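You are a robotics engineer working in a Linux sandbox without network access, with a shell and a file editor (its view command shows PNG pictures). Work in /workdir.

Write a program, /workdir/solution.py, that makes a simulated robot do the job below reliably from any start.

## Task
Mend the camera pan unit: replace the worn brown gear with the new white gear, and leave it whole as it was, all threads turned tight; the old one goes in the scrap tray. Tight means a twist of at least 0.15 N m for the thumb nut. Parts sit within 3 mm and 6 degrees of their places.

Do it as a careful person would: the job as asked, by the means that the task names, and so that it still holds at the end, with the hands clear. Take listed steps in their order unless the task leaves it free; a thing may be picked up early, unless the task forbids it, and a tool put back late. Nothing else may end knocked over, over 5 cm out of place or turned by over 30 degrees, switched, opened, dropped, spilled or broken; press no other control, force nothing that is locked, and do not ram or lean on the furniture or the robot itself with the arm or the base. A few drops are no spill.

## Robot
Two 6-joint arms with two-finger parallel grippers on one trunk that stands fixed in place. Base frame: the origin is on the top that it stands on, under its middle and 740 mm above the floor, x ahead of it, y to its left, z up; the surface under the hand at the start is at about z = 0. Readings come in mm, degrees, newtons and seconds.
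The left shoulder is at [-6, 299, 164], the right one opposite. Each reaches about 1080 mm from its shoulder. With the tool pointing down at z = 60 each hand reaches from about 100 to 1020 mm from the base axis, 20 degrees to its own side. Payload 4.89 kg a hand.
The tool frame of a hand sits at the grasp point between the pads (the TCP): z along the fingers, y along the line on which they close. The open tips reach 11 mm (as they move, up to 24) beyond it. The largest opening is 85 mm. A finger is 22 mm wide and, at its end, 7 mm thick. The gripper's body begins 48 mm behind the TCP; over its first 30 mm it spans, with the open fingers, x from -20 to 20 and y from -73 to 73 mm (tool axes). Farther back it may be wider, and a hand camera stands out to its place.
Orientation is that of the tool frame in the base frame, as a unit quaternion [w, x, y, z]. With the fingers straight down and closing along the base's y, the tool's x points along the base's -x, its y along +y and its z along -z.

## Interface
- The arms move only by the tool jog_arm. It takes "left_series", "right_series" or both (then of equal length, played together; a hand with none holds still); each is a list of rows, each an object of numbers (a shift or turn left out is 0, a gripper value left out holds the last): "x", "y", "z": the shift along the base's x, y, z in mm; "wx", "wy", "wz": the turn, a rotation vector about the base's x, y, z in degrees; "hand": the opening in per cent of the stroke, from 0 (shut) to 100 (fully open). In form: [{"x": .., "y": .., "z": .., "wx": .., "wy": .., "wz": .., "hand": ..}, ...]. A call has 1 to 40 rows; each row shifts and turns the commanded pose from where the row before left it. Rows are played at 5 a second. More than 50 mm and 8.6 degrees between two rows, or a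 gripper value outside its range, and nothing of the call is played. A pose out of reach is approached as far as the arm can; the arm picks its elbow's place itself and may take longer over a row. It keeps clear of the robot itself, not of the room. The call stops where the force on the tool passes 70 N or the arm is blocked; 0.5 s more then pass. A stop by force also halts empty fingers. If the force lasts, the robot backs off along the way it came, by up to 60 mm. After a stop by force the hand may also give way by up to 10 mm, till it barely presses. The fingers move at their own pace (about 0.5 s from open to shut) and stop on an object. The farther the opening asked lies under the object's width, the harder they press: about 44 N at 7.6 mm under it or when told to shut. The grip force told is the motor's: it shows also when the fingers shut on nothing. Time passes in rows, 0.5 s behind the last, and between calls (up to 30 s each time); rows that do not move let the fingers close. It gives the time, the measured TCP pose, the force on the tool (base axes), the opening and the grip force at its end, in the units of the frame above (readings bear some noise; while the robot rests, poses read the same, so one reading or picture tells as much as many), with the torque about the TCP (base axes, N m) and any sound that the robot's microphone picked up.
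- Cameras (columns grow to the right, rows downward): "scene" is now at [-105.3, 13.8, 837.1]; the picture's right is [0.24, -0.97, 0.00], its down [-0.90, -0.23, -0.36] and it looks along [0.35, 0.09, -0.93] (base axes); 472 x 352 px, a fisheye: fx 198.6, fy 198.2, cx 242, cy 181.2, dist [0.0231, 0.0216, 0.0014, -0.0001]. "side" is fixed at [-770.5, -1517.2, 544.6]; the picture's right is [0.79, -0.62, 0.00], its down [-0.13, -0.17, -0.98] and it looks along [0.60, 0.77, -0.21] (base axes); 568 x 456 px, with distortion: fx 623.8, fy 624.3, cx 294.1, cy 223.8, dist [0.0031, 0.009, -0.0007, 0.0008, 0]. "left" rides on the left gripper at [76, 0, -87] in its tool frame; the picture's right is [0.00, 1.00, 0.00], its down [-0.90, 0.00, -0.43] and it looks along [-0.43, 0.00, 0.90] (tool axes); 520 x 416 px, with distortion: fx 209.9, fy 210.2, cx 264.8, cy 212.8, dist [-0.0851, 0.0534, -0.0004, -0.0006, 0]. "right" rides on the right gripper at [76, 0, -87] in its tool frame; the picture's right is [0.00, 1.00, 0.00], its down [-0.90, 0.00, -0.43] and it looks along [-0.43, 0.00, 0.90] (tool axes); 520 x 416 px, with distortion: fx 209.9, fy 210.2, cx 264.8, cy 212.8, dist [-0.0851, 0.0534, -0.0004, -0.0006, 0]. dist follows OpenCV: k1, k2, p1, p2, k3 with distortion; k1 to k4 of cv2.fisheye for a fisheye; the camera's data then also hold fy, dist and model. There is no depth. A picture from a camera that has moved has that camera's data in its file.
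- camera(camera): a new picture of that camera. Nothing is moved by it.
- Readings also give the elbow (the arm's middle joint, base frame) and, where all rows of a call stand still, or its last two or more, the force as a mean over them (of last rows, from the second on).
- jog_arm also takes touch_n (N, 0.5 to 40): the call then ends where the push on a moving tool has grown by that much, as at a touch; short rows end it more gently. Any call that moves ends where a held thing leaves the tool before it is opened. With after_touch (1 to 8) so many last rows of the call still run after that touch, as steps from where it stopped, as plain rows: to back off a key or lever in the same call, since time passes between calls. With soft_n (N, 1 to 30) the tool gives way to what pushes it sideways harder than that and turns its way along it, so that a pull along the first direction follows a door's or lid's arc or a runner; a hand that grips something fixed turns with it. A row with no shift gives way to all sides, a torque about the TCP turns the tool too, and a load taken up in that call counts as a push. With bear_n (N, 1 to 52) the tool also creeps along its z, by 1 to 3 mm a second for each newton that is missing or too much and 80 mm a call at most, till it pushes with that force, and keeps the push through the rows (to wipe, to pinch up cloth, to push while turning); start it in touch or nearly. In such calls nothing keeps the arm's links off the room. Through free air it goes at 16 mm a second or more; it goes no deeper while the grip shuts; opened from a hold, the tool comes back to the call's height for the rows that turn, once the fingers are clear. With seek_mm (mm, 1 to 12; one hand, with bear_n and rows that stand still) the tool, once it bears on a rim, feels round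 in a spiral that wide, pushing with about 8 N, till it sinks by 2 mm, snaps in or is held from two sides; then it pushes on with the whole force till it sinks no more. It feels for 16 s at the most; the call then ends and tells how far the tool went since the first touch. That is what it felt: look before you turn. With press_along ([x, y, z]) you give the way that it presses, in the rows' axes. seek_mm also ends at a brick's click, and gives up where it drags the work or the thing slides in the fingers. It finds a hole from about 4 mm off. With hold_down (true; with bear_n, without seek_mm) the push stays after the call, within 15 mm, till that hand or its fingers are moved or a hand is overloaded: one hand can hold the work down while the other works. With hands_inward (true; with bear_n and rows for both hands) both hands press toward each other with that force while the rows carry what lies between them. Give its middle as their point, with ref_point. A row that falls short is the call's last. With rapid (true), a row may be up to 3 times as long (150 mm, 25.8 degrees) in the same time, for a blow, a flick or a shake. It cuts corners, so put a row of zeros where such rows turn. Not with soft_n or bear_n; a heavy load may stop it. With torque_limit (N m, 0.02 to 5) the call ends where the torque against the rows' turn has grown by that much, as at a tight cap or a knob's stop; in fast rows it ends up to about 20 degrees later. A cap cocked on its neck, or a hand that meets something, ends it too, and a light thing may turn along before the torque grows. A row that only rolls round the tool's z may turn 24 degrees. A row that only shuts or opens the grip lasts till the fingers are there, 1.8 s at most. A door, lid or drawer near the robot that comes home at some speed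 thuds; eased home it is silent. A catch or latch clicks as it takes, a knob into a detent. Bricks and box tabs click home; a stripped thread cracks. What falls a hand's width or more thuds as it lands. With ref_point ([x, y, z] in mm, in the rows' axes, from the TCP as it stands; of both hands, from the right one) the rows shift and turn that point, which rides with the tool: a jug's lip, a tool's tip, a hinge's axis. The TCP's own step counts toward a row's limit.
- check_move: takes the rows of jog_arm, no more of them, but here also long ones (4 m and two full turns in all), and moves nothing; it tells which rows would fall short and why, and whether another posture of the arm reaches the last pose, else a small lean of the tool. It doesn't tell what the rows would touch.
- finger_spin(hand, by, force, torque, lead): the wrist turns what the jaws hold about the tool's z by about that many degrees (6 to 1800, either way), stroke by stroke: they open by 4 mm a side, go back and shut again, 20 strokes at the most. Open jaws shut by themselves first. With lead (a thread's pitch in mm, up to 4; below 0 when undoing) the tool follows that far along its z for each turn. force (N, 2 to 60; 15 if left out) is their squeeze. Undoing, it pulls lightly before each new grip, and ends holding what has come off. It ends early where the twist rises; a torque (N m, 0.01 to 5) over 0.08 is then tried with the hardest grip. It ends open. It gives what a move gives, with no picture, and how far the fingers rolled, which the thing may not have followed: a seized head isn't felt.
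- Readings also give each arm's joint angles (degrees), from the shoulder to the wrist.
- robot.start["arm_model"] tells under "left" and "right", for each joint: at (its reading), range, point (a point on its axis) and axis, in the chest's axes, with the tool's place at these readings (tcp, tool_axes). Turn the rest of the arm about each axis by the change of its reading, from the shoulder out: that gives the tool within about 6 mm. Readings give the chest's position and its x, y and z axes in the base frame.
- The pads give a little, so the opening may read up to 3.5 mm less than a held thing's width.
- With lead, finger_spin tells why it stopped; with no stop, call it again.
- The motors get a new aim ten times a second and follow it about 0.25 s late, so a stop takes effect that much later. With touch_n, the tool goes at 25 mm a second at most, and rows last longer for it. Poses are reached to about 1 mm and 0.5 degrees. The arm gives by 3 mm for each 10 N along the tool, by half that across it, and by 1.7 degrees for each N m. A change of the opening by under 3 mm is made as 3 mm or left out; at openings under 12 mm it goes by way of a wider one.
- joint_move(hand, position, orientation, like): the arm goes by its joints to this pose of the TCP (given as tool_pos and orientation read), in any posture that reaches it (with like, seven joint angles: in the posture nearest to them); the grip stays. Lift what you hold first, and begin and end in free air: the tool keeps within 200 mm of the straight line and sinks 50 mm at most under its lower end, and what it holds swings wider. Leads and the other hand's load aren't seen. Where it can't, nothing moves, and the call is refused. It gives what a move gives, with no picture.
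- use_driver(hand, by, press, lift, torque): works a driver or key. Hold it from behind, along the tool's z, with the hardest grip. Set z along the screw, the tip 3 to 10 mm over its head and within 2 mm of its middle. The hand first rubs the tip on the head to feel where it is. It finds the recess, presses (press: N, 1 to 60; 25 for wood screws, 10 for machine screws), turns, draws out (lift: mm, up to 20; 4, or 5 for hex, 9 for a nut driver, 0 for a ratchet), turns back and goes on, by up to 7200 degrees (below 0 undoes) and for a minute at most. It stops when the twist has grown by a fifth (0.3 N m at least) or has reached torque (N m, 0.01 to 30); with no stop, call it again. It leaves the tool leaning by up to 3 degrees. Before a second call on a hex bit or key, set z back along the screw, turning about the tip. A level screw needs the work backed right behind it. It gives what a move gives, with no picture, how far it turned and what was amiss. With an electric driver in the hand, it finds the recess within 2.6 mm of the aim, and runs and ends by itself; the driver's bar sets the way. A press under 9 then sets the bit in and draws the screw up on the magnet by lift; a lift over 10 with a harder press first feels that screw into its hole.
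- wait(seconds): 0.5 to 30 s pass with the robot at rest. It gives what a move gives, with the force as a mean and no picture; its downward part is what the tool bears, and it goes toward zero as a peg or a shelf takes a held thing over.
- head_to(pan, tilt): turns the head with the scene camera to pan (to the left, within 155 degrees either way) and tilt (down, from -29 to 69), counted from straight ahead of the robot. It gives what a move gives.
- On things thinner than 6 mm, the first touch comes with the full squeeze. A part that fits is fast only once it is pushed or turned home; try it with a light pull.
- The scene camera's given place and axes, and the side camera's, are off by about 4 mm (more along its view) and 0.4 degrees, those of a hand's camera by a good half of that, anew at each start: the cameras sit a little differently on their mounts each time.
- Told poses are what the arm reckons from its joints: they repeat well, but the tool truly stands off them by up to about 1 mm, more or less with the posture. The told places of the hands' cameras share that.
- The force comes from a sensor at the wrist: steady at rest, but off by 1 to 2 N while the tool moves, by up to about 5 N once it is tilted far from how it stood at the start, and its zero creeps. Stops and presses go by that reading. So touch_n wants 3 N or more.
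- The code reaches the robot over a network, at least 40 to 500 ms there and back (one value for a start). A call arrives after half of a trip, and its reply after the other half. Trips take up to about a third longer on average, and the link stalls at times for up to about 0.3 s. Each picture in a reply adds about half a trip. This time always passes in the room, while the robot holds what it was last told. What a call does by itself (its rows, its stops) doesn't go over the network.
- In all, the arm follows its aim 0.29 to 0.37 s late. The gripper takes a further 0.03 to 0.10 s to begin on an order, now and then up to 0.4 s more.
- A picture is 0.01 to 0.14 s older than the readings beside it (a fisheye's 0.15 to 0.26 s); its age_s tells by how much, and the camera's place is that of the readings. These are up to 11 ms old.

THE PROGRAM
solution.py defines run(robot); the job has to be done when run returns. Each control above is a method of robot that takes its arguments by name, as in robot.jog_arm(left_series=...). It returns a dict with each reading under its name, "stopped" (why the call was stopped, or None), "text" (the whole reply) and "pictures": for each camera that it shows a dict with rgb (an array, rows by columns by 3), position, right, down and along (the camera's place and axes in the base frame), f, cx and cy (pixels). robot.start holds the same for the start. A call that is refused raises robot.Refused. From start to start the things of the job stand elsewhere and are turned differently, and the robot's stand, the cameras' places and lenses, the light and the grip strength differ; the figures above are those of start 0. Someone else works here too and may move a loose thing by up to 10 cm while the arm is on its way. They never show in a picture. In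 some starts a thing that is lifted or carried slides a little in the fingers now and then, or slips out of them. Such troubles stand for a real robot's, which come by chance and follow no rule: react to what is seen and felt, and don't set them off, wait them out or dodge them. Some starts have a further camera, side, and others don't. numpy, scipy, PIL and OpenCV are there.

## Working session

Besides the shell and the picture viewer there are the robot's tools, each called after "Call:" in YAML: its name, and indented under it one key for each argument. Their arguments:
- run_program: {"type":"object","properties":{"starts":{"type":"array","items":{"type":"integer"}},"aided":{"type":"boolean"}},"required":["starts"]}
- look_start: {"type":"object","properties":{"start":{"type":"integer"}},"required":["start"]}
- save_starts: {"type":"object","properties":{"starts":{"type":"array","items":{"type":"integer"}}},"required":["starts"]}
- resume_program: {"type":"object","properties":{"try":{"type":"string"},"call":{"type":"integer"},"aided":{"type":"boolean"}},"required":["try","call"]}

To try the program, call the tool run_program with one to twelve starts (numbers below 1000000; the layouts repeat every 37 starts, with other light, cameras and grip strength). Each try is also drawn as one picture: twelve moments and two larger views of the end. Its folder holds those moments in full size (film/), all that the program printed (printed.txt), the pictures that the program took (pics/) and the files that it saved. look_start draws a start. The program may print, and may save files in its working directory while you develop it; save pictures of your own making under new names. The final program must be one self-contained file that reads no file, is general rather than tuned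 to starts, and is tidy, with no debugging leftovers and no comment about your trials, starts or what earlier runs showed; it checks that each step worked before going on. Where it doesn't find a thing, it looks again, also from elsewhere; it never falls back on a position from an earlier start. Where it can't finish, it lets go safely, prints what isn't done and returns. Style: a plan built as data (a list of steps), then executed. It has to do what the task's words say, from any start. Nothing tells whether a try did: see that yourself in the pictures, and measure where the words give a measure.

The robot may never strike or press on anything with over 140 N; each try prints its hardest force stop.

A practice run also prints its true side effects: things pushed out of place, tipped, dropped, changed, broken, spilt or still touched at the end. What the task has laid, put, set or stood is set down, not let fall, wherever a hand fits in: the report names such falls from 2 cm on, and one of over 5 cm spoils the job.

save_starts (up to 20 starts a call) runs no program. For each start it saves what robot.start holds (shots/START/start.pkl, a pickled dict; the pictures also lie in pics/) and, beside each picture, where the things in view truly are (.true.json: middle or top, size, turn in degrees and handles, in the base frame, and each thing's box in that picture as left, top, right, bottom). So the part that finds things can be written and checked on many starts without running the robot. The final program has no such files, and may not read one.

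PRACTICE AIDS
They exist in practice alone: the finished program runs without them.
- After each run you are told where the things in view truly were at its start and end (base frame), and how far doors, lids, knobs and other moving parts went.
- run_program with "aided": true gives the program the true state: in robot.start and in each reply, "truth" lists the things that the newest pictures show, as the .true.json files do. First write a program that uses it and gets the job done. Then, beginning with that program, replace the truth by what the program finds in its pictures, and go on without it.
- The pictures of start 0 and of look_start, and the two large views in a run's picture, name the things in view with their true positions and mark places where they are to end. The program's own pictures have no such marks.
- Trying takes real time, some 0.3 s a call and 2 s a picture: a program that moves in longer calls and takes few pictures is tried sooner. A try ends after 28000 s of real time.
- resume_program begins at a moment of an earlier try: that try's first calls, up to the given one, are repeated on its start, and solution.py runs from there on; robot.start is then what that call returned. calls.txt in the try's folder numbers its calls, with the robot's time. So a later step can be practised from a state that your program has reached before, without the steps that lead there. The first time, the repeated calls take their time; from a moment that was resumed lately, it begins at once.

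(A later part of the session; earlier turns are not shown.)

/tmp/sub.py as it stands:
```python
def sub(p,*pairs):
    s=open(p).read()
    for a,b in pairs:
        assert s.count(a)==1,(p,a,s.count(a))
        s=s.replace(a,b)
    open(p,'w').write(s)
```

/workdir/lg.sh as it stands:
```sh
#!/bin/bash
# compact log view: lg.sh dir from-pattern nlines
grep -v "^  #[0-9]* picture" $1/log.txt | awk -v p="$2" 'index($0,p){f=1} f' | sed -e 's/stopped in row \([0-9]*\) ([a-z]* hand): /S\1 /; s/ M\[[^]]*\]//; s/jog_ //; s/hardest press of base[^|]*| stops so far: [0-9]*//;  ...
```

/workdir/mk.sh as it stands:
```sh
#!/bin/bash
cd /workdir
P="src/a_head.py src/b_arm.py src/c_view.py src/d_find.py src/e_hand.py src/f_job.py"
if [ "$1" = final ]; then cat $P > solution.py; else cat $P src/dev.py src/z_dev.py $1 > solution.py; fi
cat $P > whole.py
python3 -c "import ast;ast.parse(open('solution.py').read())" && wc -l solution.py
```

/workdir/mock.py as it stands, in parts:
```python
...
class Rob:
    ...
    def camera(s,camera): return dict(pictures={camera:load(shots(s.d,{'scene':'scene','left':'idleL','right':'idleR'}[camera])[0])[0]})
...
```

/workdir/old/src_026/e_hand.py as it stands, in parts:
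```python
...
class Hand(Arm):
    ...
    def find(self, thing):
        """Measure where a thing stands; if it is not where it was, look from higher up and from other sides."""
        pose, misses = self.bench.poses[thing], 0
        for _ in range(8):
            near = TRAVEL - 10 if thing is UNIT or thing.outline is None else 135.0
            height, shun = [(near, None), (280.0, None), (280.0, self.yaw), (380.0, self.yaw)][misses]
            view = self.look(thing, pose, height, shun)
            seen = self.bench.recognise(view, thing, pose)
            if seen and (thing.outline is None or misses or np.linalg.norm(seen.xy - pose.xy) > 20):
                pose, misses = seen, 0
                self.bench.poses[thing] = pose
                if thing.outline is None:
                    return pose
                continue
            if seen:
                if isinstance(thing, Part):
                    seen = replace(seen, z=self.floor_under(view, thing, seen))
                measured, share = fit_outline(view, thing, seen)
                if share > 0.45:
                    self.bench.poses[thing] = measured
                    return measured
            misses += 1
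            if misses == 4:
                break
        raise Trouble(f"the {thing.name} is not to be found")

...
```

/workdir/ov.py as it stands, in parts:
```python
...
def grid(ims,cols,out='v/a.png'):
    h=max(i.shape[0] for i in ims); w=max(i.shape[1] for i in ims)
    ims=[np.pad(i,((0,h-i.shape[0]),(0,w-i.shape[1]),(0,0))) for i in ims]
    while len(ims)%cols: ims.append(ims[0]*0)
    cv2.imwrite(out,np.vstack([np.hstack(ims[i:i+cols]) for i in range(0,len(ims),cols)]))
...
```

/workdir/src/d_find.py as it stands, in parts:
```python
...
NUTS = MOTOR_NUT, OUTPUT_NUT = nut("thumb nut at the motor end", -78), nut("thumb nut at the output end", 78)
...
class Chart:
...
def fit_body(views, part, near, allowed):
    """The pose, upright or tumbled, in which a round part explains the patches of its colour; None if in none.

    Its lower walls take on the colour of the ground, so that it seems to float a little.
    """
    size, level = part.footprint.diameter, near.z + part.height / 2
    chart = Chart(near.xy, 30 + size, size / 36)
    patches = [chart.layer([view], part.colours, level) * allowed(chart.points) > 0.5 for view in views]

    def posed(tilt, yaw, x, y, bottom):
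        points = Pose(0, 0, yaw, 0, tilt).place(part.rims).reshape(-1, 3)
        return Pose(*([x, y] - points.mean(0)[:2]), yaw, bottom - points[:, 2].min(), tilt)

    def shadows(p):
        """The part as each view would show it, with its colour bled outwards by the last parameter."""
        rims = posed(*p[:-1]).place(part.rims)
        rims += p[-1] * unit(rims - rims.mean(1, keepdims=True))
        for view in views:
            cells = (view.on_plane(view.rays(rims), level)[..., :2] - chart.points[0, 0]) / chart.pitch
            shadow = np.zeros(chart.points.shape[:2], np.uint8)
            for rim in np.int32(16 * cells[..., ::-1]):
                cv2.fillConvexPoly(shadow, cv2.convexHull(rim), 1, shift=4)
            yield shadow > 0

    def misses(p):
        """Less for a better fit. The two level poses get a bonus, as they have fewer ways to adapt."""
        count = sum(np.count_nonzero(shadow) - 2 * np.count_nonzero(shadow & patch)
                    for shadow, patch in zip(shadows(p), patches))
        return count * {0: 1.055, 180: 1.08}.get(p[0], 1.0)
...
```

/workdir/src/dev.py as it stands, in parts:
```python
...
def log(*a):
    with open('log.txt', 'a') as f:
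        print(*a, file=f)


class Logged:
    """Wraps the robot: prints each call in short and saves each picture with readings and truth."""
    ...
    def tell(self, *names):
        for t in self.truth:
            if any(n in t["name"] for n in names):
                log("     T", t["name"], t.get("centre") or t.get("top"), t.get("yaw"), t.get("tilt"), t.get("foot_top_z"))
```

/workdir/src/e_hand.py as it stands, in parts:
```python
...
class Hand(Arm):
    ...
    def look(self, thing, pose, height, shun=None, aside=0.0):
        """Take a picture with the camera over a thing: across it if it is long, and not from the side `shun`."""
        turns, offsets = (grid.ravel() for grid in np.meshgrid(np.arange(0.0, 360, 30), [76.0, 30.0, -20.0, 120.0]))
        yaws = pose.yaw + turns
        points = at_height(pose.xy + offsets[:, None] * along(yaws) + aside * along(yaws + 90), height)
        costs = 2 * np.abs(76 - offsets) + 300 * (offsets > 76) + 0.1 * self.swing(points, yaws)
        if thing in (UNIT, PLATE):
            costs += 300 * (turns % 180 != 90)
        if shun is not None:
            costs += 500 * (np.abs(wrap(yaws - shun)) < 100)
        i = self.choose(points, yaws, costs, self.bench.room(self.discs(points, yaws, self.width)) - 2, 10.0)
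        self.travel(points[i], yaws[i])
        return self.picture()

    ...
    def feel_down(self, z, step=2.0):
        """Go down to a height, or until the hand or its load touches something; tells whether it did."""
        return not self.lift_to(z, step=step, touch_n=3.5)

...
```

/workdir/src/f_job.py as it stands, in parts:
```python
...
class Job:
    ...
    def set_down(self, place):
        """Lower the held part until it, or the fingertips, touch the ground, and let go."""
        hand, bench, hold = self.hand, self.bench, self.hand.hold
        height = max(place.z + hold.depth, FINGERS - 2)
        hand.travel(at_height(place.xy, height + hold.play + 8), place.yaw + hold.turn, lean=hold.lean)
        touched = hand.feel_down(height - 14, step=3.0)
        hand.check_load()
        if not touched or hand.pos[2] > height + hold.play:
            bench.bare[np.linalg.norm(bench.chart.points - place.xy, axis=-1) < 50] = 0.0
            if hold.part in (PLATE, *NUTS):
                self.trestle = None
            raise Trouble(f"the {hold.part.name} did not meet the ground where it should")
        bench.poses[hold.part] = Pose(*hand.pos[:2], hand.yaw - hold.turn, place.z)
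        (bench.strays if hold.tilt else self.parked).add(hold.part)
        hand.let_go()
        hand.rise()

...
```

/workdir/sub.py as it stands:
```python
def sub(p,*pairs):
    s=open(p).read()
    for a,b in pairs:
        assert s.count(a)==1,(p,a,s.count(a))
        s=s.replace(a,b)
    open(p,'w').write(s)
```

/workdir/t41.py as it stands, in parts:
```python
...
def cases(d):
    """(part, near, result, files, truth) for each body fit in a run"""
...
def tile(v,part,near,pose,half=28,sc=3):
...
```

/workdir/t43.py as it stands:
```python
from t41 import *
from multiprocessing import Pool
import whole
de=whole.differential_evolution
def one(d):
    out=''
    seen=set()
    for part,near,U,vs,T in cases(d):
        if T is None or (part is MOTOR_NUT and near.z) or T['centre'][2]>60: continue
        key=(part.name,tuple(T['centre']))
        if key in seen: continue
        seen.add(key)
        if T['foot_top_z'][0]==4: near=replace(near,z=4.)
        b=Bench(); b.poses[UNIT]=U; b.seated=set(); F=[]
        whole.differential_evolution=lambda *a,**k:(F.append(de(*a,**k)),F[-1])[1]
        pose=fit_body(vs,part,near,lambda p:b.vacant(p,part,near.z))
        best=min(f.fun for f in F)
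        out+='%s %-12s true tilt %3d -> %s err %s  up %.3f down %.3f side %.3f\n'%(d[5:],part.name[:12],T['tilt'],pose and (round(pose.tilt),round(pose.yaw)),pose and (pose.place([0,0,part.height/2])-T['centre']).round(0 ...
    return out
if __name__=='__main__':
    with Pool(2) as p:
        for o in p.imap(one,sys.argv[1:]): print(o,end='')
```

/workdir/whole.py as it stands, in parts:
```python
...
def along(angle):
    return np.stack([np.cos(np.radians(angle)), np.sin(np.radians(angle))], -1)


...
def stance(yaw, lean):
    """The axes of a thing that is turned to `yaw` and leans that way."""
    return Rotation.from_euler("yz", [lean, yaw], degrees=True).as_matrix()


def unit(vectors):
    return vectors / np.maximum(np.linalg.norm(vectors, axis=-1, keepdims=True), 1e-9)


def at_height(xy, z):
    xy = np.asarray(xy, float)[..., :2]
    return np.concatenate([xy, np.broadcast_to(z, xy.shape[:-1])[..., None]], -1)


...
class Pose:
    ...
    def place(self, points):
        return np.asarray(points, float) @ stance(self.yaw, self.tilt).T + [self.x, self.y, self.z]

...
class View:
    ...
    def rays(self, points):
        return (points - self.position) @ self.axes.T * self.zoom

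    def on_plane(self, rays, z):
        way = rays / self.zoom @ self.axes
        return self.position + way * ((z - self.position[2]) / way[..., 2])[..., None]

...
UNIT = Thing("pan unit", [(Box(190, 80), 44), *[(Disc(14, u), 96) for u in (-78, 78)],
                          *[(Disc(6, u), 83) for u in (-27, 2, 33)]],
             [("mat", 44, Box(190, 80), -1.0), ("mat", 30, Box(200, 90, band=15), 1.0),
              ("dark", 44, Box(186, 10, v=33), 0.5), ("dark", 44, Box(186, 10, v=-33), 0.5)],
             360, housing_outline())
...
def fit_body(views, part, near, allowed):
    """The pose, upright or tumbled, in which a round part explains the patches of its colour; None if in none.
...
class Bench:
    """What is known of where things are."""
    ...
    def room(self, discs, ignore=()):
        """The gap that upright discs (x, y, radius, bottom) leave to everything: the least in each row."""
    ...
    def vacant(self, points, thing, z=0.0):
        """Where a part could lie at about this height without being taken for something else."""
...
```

View /workdir/v/a.png

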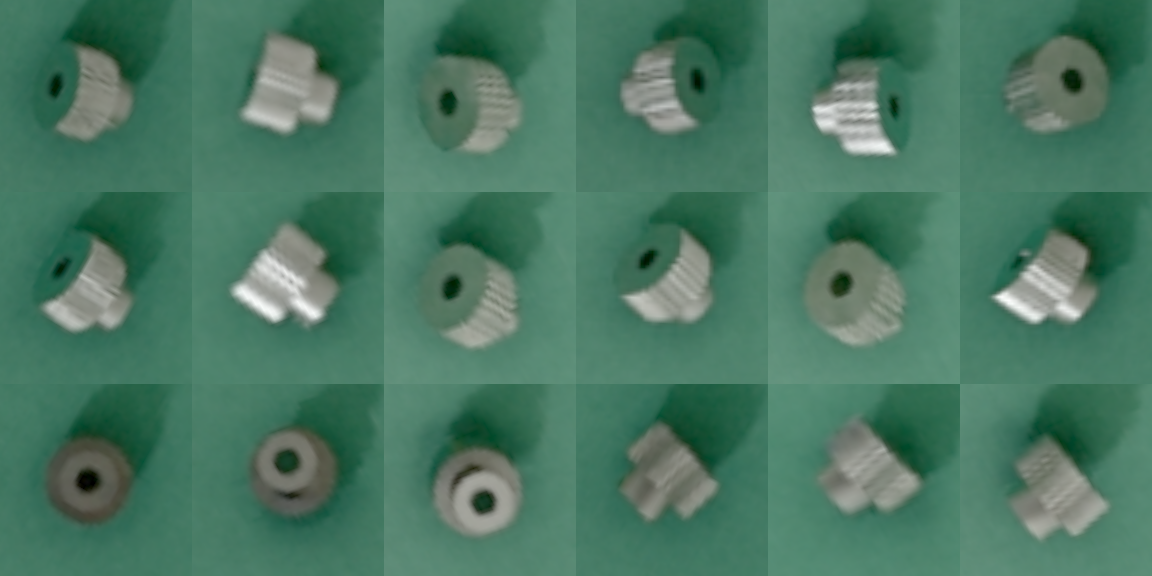

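```bash
cd /workdir && (time python3 t43.py runs/03[2-5]_start* runs/038_start2{33,26} runs/036_start206 > v/fit_before.txt) 2>&1 | grep real; grep thumb v/fit_before.txt | cut -c1-140
```

```text
real	1m35.597s
032_start19 thumb nut at true tilt 180 -> (180, 0) err [ 0.00 -1.00  0.00]  up 0.938 down 1.000 side 0.884
032_start19 thumb nut at true tilt  57 -> (81, 243) err [ 2.00 -2.00  1.00]  up 0.832 down 0.870 side 1.000
032_start33 thumb nut at true tilt 180 -> (180, 0) err [0.00 0.00 0.00]  up 0.965 down 1.000 side 0.944
032_start33 thumb nut at true tilt  90 -> (92, 113) err [-0.00 -0.00  0.00]  up 0.939 down 0.939 side 1.000
032_start33 thumb nut at true tilt  90 -> (97, 162) err [ 0.00 -1.00  1.00]  up 0.970 down 0.924 side 1.000
032_start33 thumb nut at true tilt  90 -> (94, 183) err [ 0.00 -1.00  1.00]  up 0.948 down 0.931 side 1.000
032_start33 thumb nut at true tilt  90 -> (96, 208) err [ 1.00 -0.00  1.00]  up 0.911 down 0.914 side 1.000
032_start33 thumb nut at true tilt   0 -> (0, 0) err [-0.00 -0.00  0.00]  up 1.000 down 0.874 side 0.935
032_start4 thumb nut at true tilt 180 -> (180, 0) err [1.00 0.00 0.00]  up 0.963 down 1.000 side 0.933
032_start4 thumb nut at true tilt  59 -> (86, 69) err [-0.00 -3.00  0.00]  up 0.884 down 0.952 side 1.000
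032_start4 thumb nut at true tilt   0 -> (0, 0) err [ 0.00 -0.00  0.00]  up 1.000 down 0.849 side 0.955
032_start9 thumb nut at true tilt 180 -> (180, 0) err [-0.00  1.00  0.00]  up 0.942 down 1.000 side 0.908
032_start9 thumb nut at true tilt  57 -> (94, 225) err [3.00 4.00 2.00]  up 0.657 down 0.766 side 1.000
032_start9 thumb nut at true tilt   0 -> (0, 0) err [-0.00  1.00  0.00]  up 1.000 down 0.940 side 0.985
033_start19 thumb nut at true tilt  90 -> (93, 346) err [ 0.00 -0.00  0.00]  up 0.966 down 0.922 side 1.000
033_start19 thumb nut at true tilt   0 -> (0, 0) err [-0.00 -0.00  0.00]  up 1.000 down 0.909 side 0.982
033_start21 thumb nut at true tilt   0 -> (0, 0) err [ 1.00 -0.00  0.00]  up 1.000 down 0.935 side 0.963
033_start4 thumb nut at true tilt   0 -> (0, 0) err [1.00 1.00 0.00]  up 1.000 down 0.865 side 0.928
033_start4 thumb nut at true tilt   0 -> None err None  up 0.139 down -0.046 side 1.000
034_start12 thumb nut at true tilt   0 -> (0, 0) err [-0.00  0.00  0.00]  up 1.000 down 0.912 side 0.961
034_start19 thumb nut at true tilt  90 -> (93, 192) err [ 1.00 -0.00  1.00]  up 0.926 down 0.935 side 1.000
034_start19 thumb nut at true tilt   0 -> (0, 0) err [-0.00 -1.00  0.00]  up 1.000 down 0.901 side 0.980
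034_start19 thumb nut at true tilt  90 -> (85, 3) err [ 1.00 -1.00  0.00]  up 0.898 down 0.905 side 1.000
034_start33 thumb nut at true tilt   0 -> (0, 0) err [0.00 0.00 0.00]  up 1.000 down 0.913 side 0.975
034_start4 thumb nut at true tilt  90 -> (83, 166) err [0.00 0.00 0.00]  up 0.925 down 0.911 side 1.000
034_start4 thumb nut at true tilt   0 -> (0, 0) err [1.00 0.00 0.00]  up 1.000 down 0.896 side 0.968
034_start4 thumb nut at true tilt   0 -> (0, 0) err [1.00 1.00 0.00]  up 1.000 down 0.858 side 0.952
034_start9 thumb nut at true tilt   0 -> (0, 0) err [0.00 1.00 0.00]  up 1.000 down 0.935 side 0.972
034_start9 thumb nut at true tilt   0 -> (0, 0) err [-0.00 -0.00  0.00]  up 1.000 down 0.933 side 0.980
034_start9 thumb nut at true tilt   0 -> (0, 0) err [-0.00  1.00  0.00]  up 1.000 down 0.934 side 0.971
034_start9 thumb nut at true tilt 180 -> (180, 0) err [-1.00  1.00  0.00]  up 0.947 down 1.000 side 0.921
034_start9 thumb nut at true tilt  61 -> (88, 242) err [2.00 4.00 1.00]  up 0.737 down 0.822 side 1.000
034_start9 thumb nut at true tilt   0 -> (0, 0) err [-1.00  1.00  0.00]  up 1.000 down 0.932 side 0.973
035_start19 thumb nut at true tilt  90 -> None err None  up 0.788 down 0.777 side 1.000
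035_start25 thumb nut at true tilt   0 -> (0, 0) err [0.00 0.00 0.00]  up 1.000 down 0.895 side 0.954
035_start25 thumb nut at true tilt  90 -> (96, 211) err [-0.00  0.00  1.00]  up 0.922 down 0.895 side 1.000
035_start30 thumb nut at true tilt 180 -> (180, 0) err [-1.00 -0.00  0.00]  up 0.931 down 1.000 side 0.870
035_start30 thumb nut at true tilt  57 -> (87, 210) err [4.00 2.00 1.00]  up 0.852 down 0.907 side 1.000
035_start30 thumb nut at true tilt   0 -> (0, 0) err [ 1.00 -0.00  0.00]  up 1.000 down 0.903 side 0.989
035_start30 thumb nut at true tilt   0 -> (0, 0) err [0.00 1.00 0.00]  up 1.000 down 0.942 side 0.984
035_start33 thumb nut at true tilt   0 -> (0, 0) err [-0.00  0.00  0.00]  up 1.000 down 0.927 side 0.974
035_start33 thumb nut at true tilt  90 -> (82, 197) err [-0.00 -0.00  0.00]  up 0.933 down 0.920 side 1.000
035_start36 thumb nut at true tilt   0 -> (0, 0) err [0.00 0.00 0.00]  up 1.000 down 0.938 side 0.985
035_start36 thumb nut at true tilt   0 -> (0, 0) err [0.00 0.00 0.00]  up 1.000 down 0.937 side 0.972
035_start6 thumb nut at true tilt   0 -> (0, 0) err [-0.00 -0.00  0.00]  up 1.000 down 0.917 side 0.970
038_start233 thumb nut at true tilt  90 -> (96, 32) err [ 0.00 -1.00  1.00]  up 0.927 down 0.961 side 1.000
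038_start233 thumb nut at true tilt 180 -> (180, 0) err [ 1.00 -0.00  0.00]  up 0.913 down 1.000 side 0.866
038_start233 thumb nut at true tilt  57 -> (92, 40) err [ 1.00 -1.00  1.00]  up 0.821 down 0.867 side 1.000
038_start233 thumb nut at true tilt  57 -> (180, 0) err [-1.00 -1.00 -1.00]  up 0.821 down 1.000 side 0.949
038_start233 thumb nut at true tilt 180 -> (180, 0) err [ 1.00 -1.00  0.00]  up 0.907 down 1.000 side 0.863
038_start233 thumb nut at true tilt  61 -> (88, 27) err [ 1.00 -2.00  1.00]  up 0.863 down 0.872 side 1.000
038_start233 thumb nut at true tilt  61 -> (88, 27) err [ 1.00 -2.00  1.00]  up 0.850 down 0.904 side 1.000
038_start233 thumb nut at true tilt  57 -> (180, 0) err [-0.00 -1.00 -1.00]  up 0.874 down 1.000 side 0.953
038_start233 thumb nut at true tilt  90 -> (94, 43) err [-0.00 -1.00  1.00]  up 0.858 down 0.896 side 1.000
038_start233 thumb nut at true tilt   0 -> (0, 0) err [ 0.00 -0.00  0.00]  up 1.000 down 0.956 side 0.948
038_start226 thumb nut at true tilt  90 -> (180, 0) err [-2.00 -1.00 -2.00]  up 0.986 down 1.000 side 0.978
038_start226 thumb nut at true tilt  90 -> (99, 189) err [-0.00 -0.00  1.00]  up 0.998 down 0.928 side 1.000
038_start226 thumb nut at true tilt  90 -> (84, 180) err [-0.00 -0.00  0.00]  up 0.906 down 0.920 side 1.000
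038_start226 thumb nut at true tilt   0 -> (0, 0) err [ 0.00 -1.00  0.00]  up 1.000 down 0.902 side 0.990
```

```bash
cd /workdir && python3 - <<'E'
from sub import sub
sub('src/d_find.py',
('''    Its lower walls take on the colour of the ground, so that it seems to float a little.
''','''    Its lower walls take on the colour of the ground, so that it seems to float a little, and so may
    the top face of a nut where it mirrors the ground.
'''),
('''        """The part as each view would show it, with its colour bled outwards by the last parameter."""
        rims = posed(*p[:-1]).place(part.rims)
        rims += p[-1] * unit(rims - rims.mean(1, keepdims=True))
        for view in views:
            cells = (view.on_plane(view.rays(rims), level)[..., :2] - chart.points[0, 0]) / chart.pitch
            shadow = np.zeros(chart.points.shape[:2], np.uint8)
            for rim in np.int32(16 * cells[..., ::-1]):
                cv2.fillConvexPoly(shadow, cv2.convexHull(rim), 1, shift=4)
            yield shadow > 0
''','''        """The part as each view would show it, with its colour bled outwards by the last parameter."""
        rims, axis = posed(*p[:-1]).place(part.rims), stance(p[1], p[0])[:, 2]
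        rims += p[-1] * unit(rims - rims.mean(1, keepdims=True))
        for view, patch in zip(views, patches):
            cells = (view.on_plane(view.rays(rims), level)[..., :2] - chart.points[0, 0]) / chart.pitch
            corners = np.int32(16 * cells[..., ::-1])
            shadow = np.zeros(patch.shape, np.uint8)
            for rim in corners:
                cv2.fillConvexPoly(shadow, cv2.convexHull(rim), 1, shift=4)
            sight = unit(rims[0, 0] - view.position)
            if part in NUTS and sight @ axis < 0 and sight[2] - 2 * (sight @ axis) * axis[2] < 0.2:
                cv2.fillConvexPoly(shadow, cv2.convexHull(np.split(corners[0], 2)[1]), 2, shift=4)
            yield (shadow == 1) | (shadow == 2) & patch
'''))
E
./mk.sh; python3 t43.py runs/03[2-5]_start* runs/038_start2{33,26} runs/036_start206 > v/fit_after.txt; grep thumb v/fit_after.txt | grep -v "tilt   0 -> (0, 0).*side 0.9[0-7]" | cut -c1-140
```

```text
1610 solution.py
032_start19 thumb nut at true tilt 180 -> (180, 0) err [ 0.00 -1.00  0.00]  up 0.938 down 1.000 side 0.994
032_start19 thumb nut at true tilt  57 -> (53, 120) err [-0.00 -1.00  1.00]  up 0.472 down 0.493 side 1.000
032_start33 thumb nut at true tilt 180 -> (41, 233) err [0.00 1.00 2.00]  up 0.950 down 0.984 side 1.000
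032_start33 thumb nut at true tilt  90 -> (77, 109) err [-1.00  1.00  0.00]  up 0.872 down 0.872 side 1.000
032_start33 thumb nut at true tilt  90 -> (62, 163) err [-2.00  0.00 -0.00]  up 0.882 down 0.841 side 1.000
032_start33 thumb nut at true tilt  90 -> (71, 188) err [-1.00 -1.00  0.00]  up 0.838 down 0.823 side 1.000
032_start33 thumb nut at true tilt  90 -> (82, 214) err [-1.00 -1.00  0.00]  up 0.801 down 0.804 side 1.000
032_start33 thumb nut at true tilt   0 -> (43, 105) err [ 0.00 -1.00  2.00]  up 0.963 down 0.842 side 1.000
032_start4 thumb nut at true tilt 180 -> (44, 60) err [ 1.00 -0.00  2.00]  up 0.938 down 0.974 side 1.000
032_start4 thumb nut at true tilt  59 -> (53, 63) err [ 0.00 -1.00 -0.00]  up 0.649 down 0.698 side 1.000
032_start4 thumb nut at true tilt   0 -> (45, 61) err [-1.00 -1.00  2.00]  up 0.976 down 0.829 side 1.000
032_start9 thumb nut at true tilt 180 -> (48, 186) err [-0.00  1.00  2.00]  up 0.920 down 0.977 side 1.000
032_start9 thumb nut at true tilt  57 -> (48, 224) err [-0.00  1.00  1.00]  up 0.351 down 0.410 side 1.000
032_start9 thumb nut at true tilt   0 -> (46, 217) err [1.00 1.00 2.00]  up 0.940 down 0.883 side 1.000
033_start19 thumb nut at true tilt  90 -> (75, 343) err [ 2.00 -1.00  0.00]  up 0.858 down 0.819 side 1.000
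033_start19 thumb nut at true tilt   0 -> (45, 82) err [-0.00 -2.00  2.00]  up 0.969 down 0.881 side 1.000
033_start21 thumb nut at true tilt   0 -> (43, 306) err [-0.00  1.00  2.00]  up 0.981 down 0.917 side 1.000
033_start4 thumb nut at true tilt   0 -> (40, 235) err [1.00 1.00 2.00]  up 0.982 down 0.849 side 1.000
033_start4 thumb nut at true tilt   0 -> None err None  up 0.035 down -0.012 side 1.000
034_start12 thumb nut at true tilt   0 -> (40, 213) err [0.00 0.00 2.00]  up 0.991 down 0.904 side 1.000
034_start19 thumb nut at true tilt  90 -> (82, 195) err [-0.00 -0.00  0.00]  up 0.895 down 0.903 side 1.000
034_start19 thumb nut at true tilt   0 -> (46, 102) err [-0.00 -1.00  2.00]  up 0.958 down 0.863 side 1.000
034_start19 thumb nut at true tilt  90 -> (71, 360) err [ 2.00 -0.00  0.00]  up 0.888 down 0.896 side 1.000
034_start33 thumb nut at true tilt   0 -> (45, 234) err [1.00 1.00 2.00]  up 0.957 down 0.874 side 1.000
034_start4 thumb nut at true tilt  90 -> (57, 168) err [-1.00  0.00 -0.00]  up 0.912 down 0.898 side 1.000
034_start4 thumb nut at true tilt   0 -> (45, 64) err [ 0.00 -1.00  2.00]  up 0.972 down 0.871 side 1.000
034_start4 thumb nut at true tilt   0 -> (47, 315) err [-0.00  2.00  2.00]  up 0.956 down 0.820 side 1.000
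034_start9 thumb nut at true tilt   0 -> (48, 37) err [-1.00  0.00  2.00]  up 0.963 down 0.901 side 1.000
034_start9 thumb nut at true tilt   0 -> (44, 28) err [-1.00 -0.00  2.00]  up 0.957 down 0.893 side 1.000
034_start9 thumb nut at true tilt   0 -> (46, 61) err [-1.00 -1.00  2.00]  up 0.973 down 0.909 side 1.000
034_start9 thumb nut at true tilt 180 -> (41, 16) err [-1.00  1.00  2.00]  up 0.928 down 0.980 side 1.000
034_start9 thumb nut at true tilt  61 -> (51, 237) err [-0.00  1.00  1.00]  up 0.435 down 0.485 side 1.000
034_start9 thumb nut at true tilt   0 -> (47, 197) err [0.00 1.00 2.00]  up 0.954 down 0.888 side 1.000
035_start19 thumb nut at true tilt  90 -> None err None  up 0.676 down 0.667 side 1.000
035_start25 thumb nut at true tilt   0 -> (47, 303) err [-0.00  2.00  2.00]  up 0.990 down 0.886 side 1.000
035_start25 thumb nut at true tilt  90 -> (60, 217) err [-1.00 -0.00 -0.00]  up 0.855 down 0.830 side 1.000
035_start30 thumb nut at true tilt 180 -> (50, 49) err [-0.00 -0.00  2.00]  up 0.901 down 0.968 side 1.000
035_start30 thumb nut at true tilt  57 -> (48, 207) err [0.00 0.00 1.00]  up 0.651 down 0.693 side 1.000
035_start30 thumb nut at true tilt   0 -> (47, 47) err [-0.00 -1.00  2.00]  up 0.965 down 0.871 side 1.000
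035_start30 thumb nut at true tilt   0 -> (45, 353) err [-1.00  0.00  2.00]  up 0.936 down 0.882 side 1.000
035_start33 thumb nut at true tilt   0 -> (46, 145) err [1.00 0.00 2.00]  up 0.948 down 0.879 side 1.000
035_start33 thumb nut at true tilt  90 -> (76, 195) err [-1.00 -0.00  0.00]  up 0.906 down 0.893 side 1.000
035_start36 thumb nut at true tilt   0 -> (46, 40) err [-1.00 -1.00  2.00]  up 0.958 down 0.898 side 1.000
035_start36 thumb nut at true tilt   0 -> (44, 80) err [-0.00 -0.00  2.00]  up 0.931 down 0.873 side 1.000
035_start6 thumb nut at true tilt   0 -> (47, 224) err [1.00 1.00 2.00]  up 0.963 down 0.883 side 1.000
038_start233 thumb nut at true tilt  90 -> (87, 36) err [ 1.00 -1.00  0.00]  up 0.857 down 0.889 side 1.000
038_start233 thumb nut at true tilt 180 -> (40, 196) err [ 0.00 -0.00  2.00]  up 0.856 down 0.937 side 1.000
038_start233 thumb nut at true tilt  57 -> (49, 162) err [ 0.00 -0.00  1.00]  up 0.490 down 0.518 side 1.000
038_start233 thumb nut at true tilt  57 -> (49, 24) err [-0.00 -1.00  1.00]  up 0.537 down 0.653 side 1.000
038_start233 thumb nut at true tilt 180 -> (42, 26) err [ 0.00 -0.00  2.00]  up 0.833 down 0.919 side 1.000
038_start233 thumb nut at true tilt  61 -> (49, 147) err [-0.00 -1.00  1.00]  up 0.565 down 0.571 side 1.000
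038_start233 thumb nut at true tilt  61 -> (55, 140) err [-0.00 -1.00  1.00]  up 0.509 down 0.541 side 1.000
038_start233 thumb nut at true tilt  57 -> (50, 136) err [-0.00 -0.00  1.00]  up 0.690 down 0.789 side 1.000
038_start233 thumb nut at true tilt  90 -> (83, 41) err [ 0.00 -0.00  0.00]  up 0.830 down 0.867 side 1.000
038_start233 thumb nut at true tilt   0 -> (47, 72) err [-1.00 -1.00  2.00]  up 0.933 down 0.893 side 1.000
038_start226 thumb nut at true tilt  90 -> (47, 366) err [ 2.00 -1.00  0.00]  up 0.826 down 0.838 side 1.000
038_start226 thumb nut at true tilt  90 -> (58, 190) err [-2.00 -1.00 -0.00]  up 0.906 down 0.843 side 1.000
038_start226 thumb nut at true tilt  90 -> (66, 181) err [-2.00 -0.00 -0.00]  up 0.881 down 0.895 side 1.000
038_start226 thumb nut at true tilt   0 -> (45, 90) err [-0.00 -2.00  2.00]  up 0.973 down 0.877 side 1.000
```

```bash
cd /workdir && python3 - <<'E'
from sub import sub
sub('src/d_find.py',
('''so that it seems to float a little, and so may
    the top face''','''so that it seems to float a little, and so does
    the top face'''),
('''        for view, patch in zip(views, patches):
            cells =''','''        for view in views:
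            cells ='''),
("np.zeros(patch.shape, np.uint8)","np.zeros(chart.points.shape[:2], np.uint8)"),
('''* axis[2] < 0.2:
                cv2.fillConvexPoly(shadow, cv2.convexHull(np.split(corners[0], 2)[1]), 2, shift=4)
            yield (shadow == 1) | (shadow == 2) & patch
''','''* axis[2] < -0.1:
                cv2.fillConvexPoly(shadow, cv2.convexHull(np.split(corners[0], 2)[1]), 0, shift=4)
            yield shadow > 0
'''))
E
./mk.sh; python3 t43.py runs/03[2-5]_start* runs/038_start2{33,26} runs/036_start206 > v/fit_after.txt; grep thumb v/fit_after.txt | grep -v "tilt   0 -> (0, 0).*side 0.9[0-7]" | cut -c1-140
```

```text
1610 solution.py
032_start19 thumb nut at true tilt 180 -> (180, 0) err [ 0.00 -1.00  0.00]  up 0.938 down 1.000 side 0.875
032_start19 thumb nut at true tilt  57 -> (63, 118) err [ 0.00 -1.00  1.00]  up 0.509 down 0.532 side 1.000
032_start33 thumb nut at true tilt 180 -> (180, 0) err [0.00 0.00 0.00]  up 0.965 down 1.000 side 0.937
032_start33 thumb nut at true tilt  90 -> (92, 110) err [-1.00 -0.00  0.00]  up 0.916 down 0.916 side 1.000
032_start33 thumb nut at true tilt  90 -> (81, 164) err [-1.00  0.00  0.00]  up 0.960 down 0.915 side 1.000
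032_start33 thumb nut at true tilt  90 -> (88, 186) err [-1.00 -1.00  0.00]  up 0.881 down 0.865 side 1.000
032_start33 thumb nut at true tilt  90 -> (94, 210) err [ 1.00 -1.00  1.00]  up 0.823 down 0.826 side 1.000
032_start4 thumb nut at true tilt 180 -> (180, 0) err [1.00 0.00 0.00]  up 0.963 down 1.000 side 0.929
032_start4 thumb nut at true tilt  59 -> (56, 67) err [ 1.00  0.00 -0.00]  up 0.820 down 0.883 side 1.000
032_start9 thumb nut at true tilt 180 -> (180, 0) err [-0.00  1.00  0.00]  up 0.942 down 1.000 side 0.913
032_start9 thumb nut at true tilt  57 -> (63, 227) err [-0.00  1.00  1.00]  up 0.387 down 0.451 side 1.000
032_start9 thumb nut at true tilt   0 -> (0, 0) err [-0.00  1.00  0.00]  up 1.000 down 0.940 side 0.985
033_start19 thumb nut at true tilt  90 -> (91, 342) err [ 1.00 -0.00  0.00]  up 0.916 down 0.874 side 1.000
033_start19 thumb nut at true tilt   0 -> (0, 0) err [-0.00 -0.00  0.00]  up 1.000 down 0.909 side 0.981
033_start4 thumb nut at true tilt   0 -> None err None  up 0.082 down -0.027 side 1.000
034_start19 thumb nut at true tilt  90 -> (84, 192) err [-1.00 -1.00  0.00]  up 0.916 down 0.925 side 1.000
034_start19 thumb nut at true tilt   0 -> (0, 0) err [-0.00 -1.00  0.00]  up 1.000 down 0.901 side 0.980
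034_start19 thumb nut at true tilt  90 -> (85, 363) err [ 1.00 -1.00  0.00]  up 0.907 down 0.915 side 1.000
034_start4 thumb nut at true tilt  90 -> (95, 169) err [1.00 0.00 1.00]  up 0.969 down 0.955 side 1.000
034_start9 thumb nut at true tilt 180 -> (180, 0) err [-1.00  1.00  0.00]  up 0.947 down 1.000 side 0.922
034_start9 thumb nut at true tilt  61 -> (70, 240) err [0.00 1.00 1.00]  up 0.465 down 0.519 side 1.000
035_start19 thumb nut at true tilt  90 -> None err None  up 0.786 down 0.776 side 1.000
035_start25 thumb nut at true tilt  90 -> (88, 216) err [-1.00 -0.00  0.00]  up 0.906 down 0.879 side 1.000
035_start30 thumb nut at true tilt 180 -> (180, 0) err [-1.00 -0.00  0.00]  up 0.931 down 1.000 side 0.890
035_start30 thumb nut at true tilt  57 -> (61, 203) err [ 1.00 -0.00  1.00]  up 0.692 down 0.737 side 1.000
035_start30 thumb nut at true tilt   0 -> (0, 0) err [ 1.00 -0.00  0.00]  up 1.000 down 0.903 side 0.985
035_start30 thumb nut at true tilt   0 -> (0, 0) err [0.00 1.00 0.00]  up 1.000 down 0.942 side 0.986
035_start33 thumb nut at true tilt  90 -> (100, 193) err [ 0.00 -0.00  1.00]  up 0.937 down 0.924 side 1.000
035_start36 thumb nut at true tilt   0 -> (0, 0) err [0.00 0.00 0.00]  up 1.000 down 0.938 side 0.989
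038_start233 thumb nut at true tilt  90 -> (93, 33) err [ 1.00 -1.00  0.00]  up 0.869 down 0.901 side 1.000
038_start233 thumb nut at true tilt 180 -> (180, 0) err [ 1.00 -0.00  0.00]  up 0.913 down 1.000 side 0.868
038_start233 thumb nut at true tilt  57 -> (60, 165) err [-0.00  0.00  1.00]  up 0.522 down 0.552 side 1.000
038_start233 thumb nut at true tilt  57 -> (56, 16) err [ 0.00 -0.00  1.00]  up 0.613 down 0.747 side 1.000
038_start233 thumb nut at true tilt 180 -> (180, 0) err [ 1.00 -1.00  0.00]  up 0.907 down 1.000 side 0.851
038_start233 thumb nut at true tilt  61 -> (63, 140) err [-1.00 -1.00  1.00]  up 0.603 down 0.609 side 1.000
038_start233 thumb nut at true tilt  61 -> (64, 143) err [-0.00 -1.00  1.00]  up 0.541 down 0.575 side 1.000
038_start233 thumb nut at true tilt  57 -> (56, 135) err [-0.00 -0.00  1.00]  up 0.784 down 0.897 side 1.000
038_start233 thumb nut at true tilt  90 -> (96, 41) err [-0.00 -1.00  1.00]  up 0.860 down 0.898 side 1.000
038_start226 thumb nut at true tilt  90 -> (180, 0) err [-2.00 -1.00 -2.00]  up 0.986 down 1.000 side 0.981
038_start226 thumb nut at true tilt  90 -> (95, 191) err [-1.00 -0.00  1.00]  up 0.984 down 0.915 side 1.000
038_start226 thumb nut at true tilt  90 -> (87, 181) err [-1.00  0.00  0.00]  up 0.925 down 0.939 side 1.000
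```

```bash
cd /workdir && python3 - <<'E'
from t41 import *
ims=[]
for d,sel in (('runs/038_start226',(0,1)),('runs/035_start19',None)):
  for k,(part,near,U,vs,T) in enumerate(cases(d)):
    if part not in NUTS or T is None or T['tilt']!=90 or (sel and k not in sel): continue
    b=Bench(); b.poses[UNIT]=U; b.seated=set()
    pose=fit_body(vs,part,near,lambda p:b.vacant(p,part,near.z))
    print(d,k,T['centre'],pose)
    ims+=[tile(v,part,near,pose,half=32,sc=3) for v in vs]
    if not sel: break
grid(ims,6)
E
./lg.sh runs/038_start226 "== take_off thumb nut at the output" 130 165 | grep -v "match\|outline\|share\|pan unit\|\] w[0-9.]*  $" | head -30
```

```text
runs/038_start226 0 [240.0, -106.0, 11.0] Pose(x=np.float64(238.45972962430065), y=np.float64(-106.94866031521214), yaw=np.float64(0.0), z=np.float64(18.0), tilt=np.float64(180.0))
runs/038_start226 1 [240.0, -108.0, 11.0] Pose(x=np.float64(248.22624636649454), y=np.float64(-106.38687211901909), yaw=np.float64(191.22714102794458), z=np.float64(12.45856267381874), tilt=np.float64(94.76950026433607))
runs/035_start19 0 [265.0, 112.0, 11.0] None
== take_off thumb nut at the output end
== take thumb nut at the output end
  #55 74s l [238.0, -78.3, 109.9] yaw 3.2 F[0.0, -0.2, 0.2] w33.6 {'touch_n': 5.0} 
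   > straddle thumb nut at the output end (90.0, 27.6, 0.0, True, 0.0)
  #56 148s fing l [237.6, -78.1, 112.1] yaw 93.4 F[-0.1, -0.4, 0.4] w32.4 {'by': -1800, 'lead': -1.0, 'torque': 0.6, 'force': 20} fingers rolled: -990.0 | strokes: 7
  #57 221s fing l [237.3, -78.0, 114.7] yaw 94.0 F[0.0, -0.6, 0.5] w32.4 {'by': -1800, 'lead': -1.0, 'torque': 0.6, 'force': 20} fingers rolled: -900.0 | strokes: 6
  #58 251s fing l [237.5, -78.4, 120.3] yaw 94.0 F[-0.5, -0.3, -0.8] w22.0 {'by': -1800, 'lead': -1.0, 'torque': 0.6, 'force': 20} fingers rolled: -360.0 | strokes: 
== park 
  #65 259s l [347.6, -133.3, 109.8] yaw 30.3 F[0.0, -0.3, 0.3] w0.0  heard: thud | S2 the held thing left the tool
  !! park  Trouble('the thumb nut at the output end slipped out of the fingers')
  !! take_off thumb nut at the output end Trouble('the thumb nut at the output end slipped out of the fingers')
== recover 
== take_off thumb nut at the output end
== take thumb nut at the output end
     body thumb nut at the output end near (239.43 -107.63 yaw 0.00 z 0.0) -> (238.75 -107.00 yaw 0.00 z 18.0 tilt 180) [238.8, -107.0, 9.0] unit (233.73 -0.23 yaw -
   > find thumb nut at the output end (238.75 -107.00 yaw 0.00 z 18.0 tilt 180)
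     T thumb nut [229.0, 78.0, 92.0] -87.0 0 [83.0, 101.0]
     T thumb nut [240.0, -106.0, 11.0] 122.0 90 [-3.0, 25.0]
  #107 329s l [241.1, -113.9, 27.4] yaw 100.0 F[-0.4, -0.4, 0.2] w38.0 {'touch_n': 5.0} 
  #108 330s l [240.0, -114.0, 25.0] yaw 99.8 F[-0.3, -0.1, -0.1] w38.0 {'touch_n': 5.0} 
   > straddle thumb nut at the output end (100.0, 25.5, 0.0, False, -7.0)
  !! take thumb nut at the output end Trouble('the fingers did not close on the thumb nut at the output end')
  !! take_off thumb nut at the output end Trouble('the fingers did not close on the thumb nut at the output end')
== recover 
== take_off thumb nut at the output end
== take thumb nut at the output end
     body thumb nut at the output end near (238.75 -110.67 yaw 0.00 z 0.0) -> (248.84 -107.50 yaw -171.54 z 13.3 tilt 98) [240.0, -108.8, 12.1] unit (233.73 -0.23 ya
   > find thumb nut at the output end (248.84 -107.50 yaw -171.54 z 13.3 tilt 98)
     T thumb nut [229.0, 78.0, 92.0] -87.0 0 [83.0, 101.0]
     T thumb nut [240.0, -108.0, 11.0] 99.0 90 [-3.0, 24.0]
```

View /workdir/v/a.png

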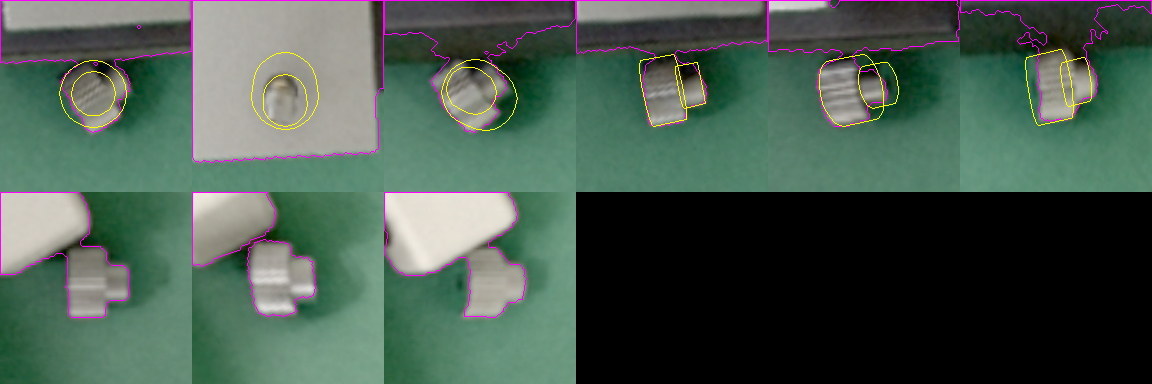

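```bash
cd /workdir && python3 - <<'E'
from sub import sub
sub('src/e_hand.py',
('''        if shun is not None:
            costs += 500''','''        if isinstance(thing, Part):
            eyes = points + at_height(-76 * along(yaws), 87.0)
            sight = np.linspace(at_height(pose.xy, pose.z + thing.height), eyes, 24, axis=1)
            costs += 600 * (self.bench.room(np.insert(sight, 2, 4.0, axis=-1), [thing]) < 0)
        if shun is not None:
            costs += 500'''),
('''"""Take a picture with the camera over a thing: across it if it is long, and not from the side `shun`."""''',
 '''"""Take a picture with a clear view of a thing: across it if it is long, and not from the side `shun`."""'''))
sub('src/f_job.py',("hand.feel_down(height - 14, step=3.0)","hand.feel_down(height - 14)"))
E
cat > src/x_probe.py <<'E'


def run(robot):
    r = Logged(robot)
    o = robot.start
    log(o["text"])
    log(o.get("truth"))
    r.camera(camera="right"); r.tell("study", "brass", "housing")
    r.camera(camera="scene"); r.tell("study", "brass", "housing")
E
./mk.sh src/x_probe.py
```

```text
1623 solution.py
```

Call:
resume_program:
  try: "runs/037_start222"
  call: 421
  aided: true

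```text
start 222: the program ran to its end; ended at 1474 s after 2 calls; force stops 0; side effects: pan camera is still touched; picture: runs/039_start222/film.png
truly, at the start (base frame, mm): pan unit housing middle [167.0, -79.0, 48.0], turned -59.0 degrees; white gear middle [189.0, 235.0, 15.0], turned -129.0 degrees; blue gear middle [168.0, -81.0, 65.0], turned -59.0 degrees; brass output gear middle [184.0, -108.0, 87.0], turned -59.0 degrees; bearing plate middle [167.0, -79.0, 81.0], turned -59.0 degrees; thumb nut middle [128.0, -12.0, 92.0], turned -59.0 degrees; thumb nut middle [207.0, -146.0, 92.0], turned -59.0 degrees; study camera middle [179.0, -111.0, 123.0], turned -59.0 degrees; worn brown gear middle [153.0, -56.0, 57.0], turned -59.0 degrees; pan scrap top [349.0, -318.0, 4.0], turned -90.0 degrees; pan unit leaflet middle [482.0, -2.0, 133.0], turned -93.0 degrees; scrap tray middle [349.0, -318.0, 9.0], turned -90.0 degrees
truly, at the end (base frame, mm): pan unit housing middle [164.0, -82.0, 48.0], turned -60.0 degrees; white gear middle [150.0, -58.0, 57.0], turned 122.0 degrees; blue gear middle [165.0, -83.0, 65.0], turned -60.0 degrees; brass output gear middle [180.0, -110.0, 87.0], turned -57.0 degrees; bearing plate middle [164.0, -81.0, 80.0], turned -59.0 degrees; thumb nut middle [125.0, -14.0, 92.0], turned -56.0 degrees; thumb nut middle [203.0, -149.0, 92.0], turned -118.0 degrees; study camera middle [173.0, -112.0, 124.0], turned -60.0 degrees; worn brown gear middle [350.0, -318.0, 15.0], turned -129.0 degrees; pan scrap top [349.0, -318.0, 4.0], turned -90.0 degrees; plate rest middle [45.0, -190.0, 9.0], turned -90.0 degrees; scrap tray middle [349.0, -318.0, 9.0], turned -90.0 degrees; pan unit leaflet middle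 [482.0, -2.0, 133.0], turned -93.0 degrees; spares tray middle [189.0, 235.0, 9.0], turned -129.0 degrees
```

```bash
cd /workdir && cut -c1-900 runs/039_start222/log.txt | grep -v "^left\|^chest" | head -20; ./lg.sh runs/038_start222 "== put_on study" 40 170 | grep -v "match\|outline"; for n in 10 11; do ls runs/037_start222/film/$n*; done; ls runs/037_start222/pics | tail -8
```

```text
t: 1472.8
right_tool_pos: [177.9, -109.5, 154.2]
right_orientation: [0.002, 0.965, 0.262, 0.004]
right_wrist_force: [-0.4, -0.4, 1.7]
right_mean force: [-1.02, 0.22, 4.4]
right_moment: [-0.06, 0.07, -0.01]
right_grip_width: 44.0
right_gripper_force: 43.4
right_joint angles: [45.7, -21.0, 0.0, 135.9, 115.3, 90.3, -164.6]
right_elbow: [-51.1, -524.0, 560.9]
right joints allow a turn about the tool's z of: [340.0, -10.0]
the right tool went since the first touch: [-2.2, 3.8, -0.3]
head pan, tilt: [0.1, 68.8]
stopped in row 2 (right hand): it sank and bears again, or is held from two sides; the commanded pose is now the measured one
[{'name': 'pan unit housing', 'centre': [164.0, -82.0, 48.0], 'size': [190.0, 80.0, 96.0], 'yaw': -60.0, 'tilt': 0, 'foot_top_z': [0.0, 96.0]}, {'name': 'white gear', 'centre': [150.0, -58.0, 57.0], 'size': [40.0, 40.0, 22.0], 'yaw': 122.0, 'tilt': 0, 'foot_top_z': [46.0, 68.0]}, {'name': 'blue gear', 'centre': [165.0, -83.0, 65.0], 'size': [44.0, 44.0, 22.0], 'yaw': -60.0, 'tilt': 0, 'foot_top_z': [54.0, 76.0]}, {'name': 'brass output gear', 'centre': [180.0, -110.0, 87.0], 'size': [48.0, 48.0, 50.0], 'yaw': -57.0, 'tilt': 3, 'foot_top_z': [61.0, 114.0]}, {'name': 'bearing plate', 'centre': [164.0, -81.0, 80.0], 'size': [184.0, 40.0, 6.0], 'yaw': -59.0, 'tilt': 0, 'foot_top_z': [77.0, 83.0]}, {'name': 'thumb nut', 'centre': [125.0, -14.0, 92.0], 'size': [22.0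, 22.0, 18.0], 'yaw': -56.0, 'tilt': 0, 'foot_top_z': [83.0, 101.0]}, {'name': 'thumb nut', 'centre': [203.0, -149.0, 92.0], 'size
  #1 picture right 
     T pan unit housing [164.0, -82.0, 48.0] -60.0 0 [0.0, 96.0]
     T brass output gear [180.0, -110.0, 87.0] -57.0 3 [61.0, 114.0]
     T study camera [173.0, -113.0, 124.0] -60.0 4 [101.0, 147.0]
  #2 picture scene 
== put_on study camera
  #402 1412s r [229.7, -40.9, 174.9] yaw 31.0 F[-0.2, -0.3, 0.0] w0.0  
   > find pan unit (163.99 -81.39 yaw -59.80 z 0.0)
     T pan unit housing [164.0, -82.0, 48.0] -60.0 0 [0.0, 96.0]
== take study camera
  #405 1415s r [326.9, 18.1, 184.9] yaw 30.3 F[-0.7, 0.2, 0.7] w0.0  
  #406 1416s r [326.9, 18.3, 134.4] yaw 30.3 F[0.3, -0.3, 0.1] w0.0  
     share blue 0.00
     share red 0.00
   > find study camera (259.92 -19.91 yaw -59.89 z 0.0)
     T study camera [255.0, -23.0, 22.0] -60.0 0 [0.0, 43.0]
  #409 1419s r [326.5, 17.9, 184.8] yaw 30.3 F[0.0, 0.0, -0.1] w0.0  
  #410 1425s r [259.0, -19.4, 184.7] yaw -149.9 F[0.0, -0.2, 0.1] w64.5  
  #411 1432s r [259.4, -19.4, 36.5] yaw -150.0 F[0.1, -0.4, 0.9] w64.5 {'touch_n': 5.0} 
  #412 1434s r [259.2, -19.4, 37.5] yaw -150.0 F[0.5, -0.6, 0.8] w64.5 {'touch_n': 5.0} 
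   > straddle study camera (-90.0, 38.0, 0.0, True, 0.0)
  #413 1436s r [259.2, -19.4, 37.5] yaw -150.0 F[0.1, -0.6, 0.8] w44.0  
  #414 1438s r [259.2, -19.6, 184.6] yaw -150.0 F[-0.3, -0.3, -0.4] w44.0  
== fit study camera
  #416 1440s r [199.9, -99.7, 184.2] yaw -152.2 F[0.3, -0.1, -0.4] w44.0  
  #417 1441s r [180.5, -110.0, 185.3] yaw -149.9 F[0.6, -0.3, -0.2] w44.0  
  #418 1442s r [180.5, -109.9, 181.2] yaw -149.7 F[1.0, 0.2, -0.2] w44.0  
  #419 1449s r [180.7, -109.6, 139.9] yaw -149.7 F[-0.1, 0.0, 0.5] w44.0 {'touch_n': 3.5} S30 TOUCH
  #420 1453s r [181.0, -109.3, 138.7] yaw -149.7 F[-2.8, -2.8, 19.2] w44.0 {'bear_n': 20} heard: snap
  #421 1455s r [180.9, -109.5, 138.7] yaw -149.9 F[0.0, -0.1, -0.3] w64.8  
  #422 1456s r [179.6, -110.2, 177.6] yaw -149.9 F[0.3, -0.6, 0.4] w64.8  
  #424 1459s r [97.9, -120.2, 169.2] yaw -149.8 F[0.2, -0.6, -0.1] w64.8  
  #425 1460s r [97.9, -120.2, 173.0] yaw -149.8 F[-0.1, -0.1, 0.0] w64.8  
  #426 1461s r [97.9, -119.5, 174.0] yaw -149.7 F[-0.4, 0.2, 0.4] w64.8  
   > find pan unit (163.88 -81.79 yaw -59.88 z 0.0)
     T pan unit housing [164.0, -82.0, 48.0] -60.0 0 [0.0, 96.0]
     share light 1.00
== withdraw 
  #428 1468s r [300.2, -98.6, 480.2] yaw 50.1 F[0.0, -0.2, -0.4] w64.8  
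runs/037_start222/film/10_1309s.png
runs/037_start222/film/11_1638s.png
497_right.json
497_right.png
501_right.json
501_right.png
505_right.json
505_right.png
525_right.json
525_right.png
```

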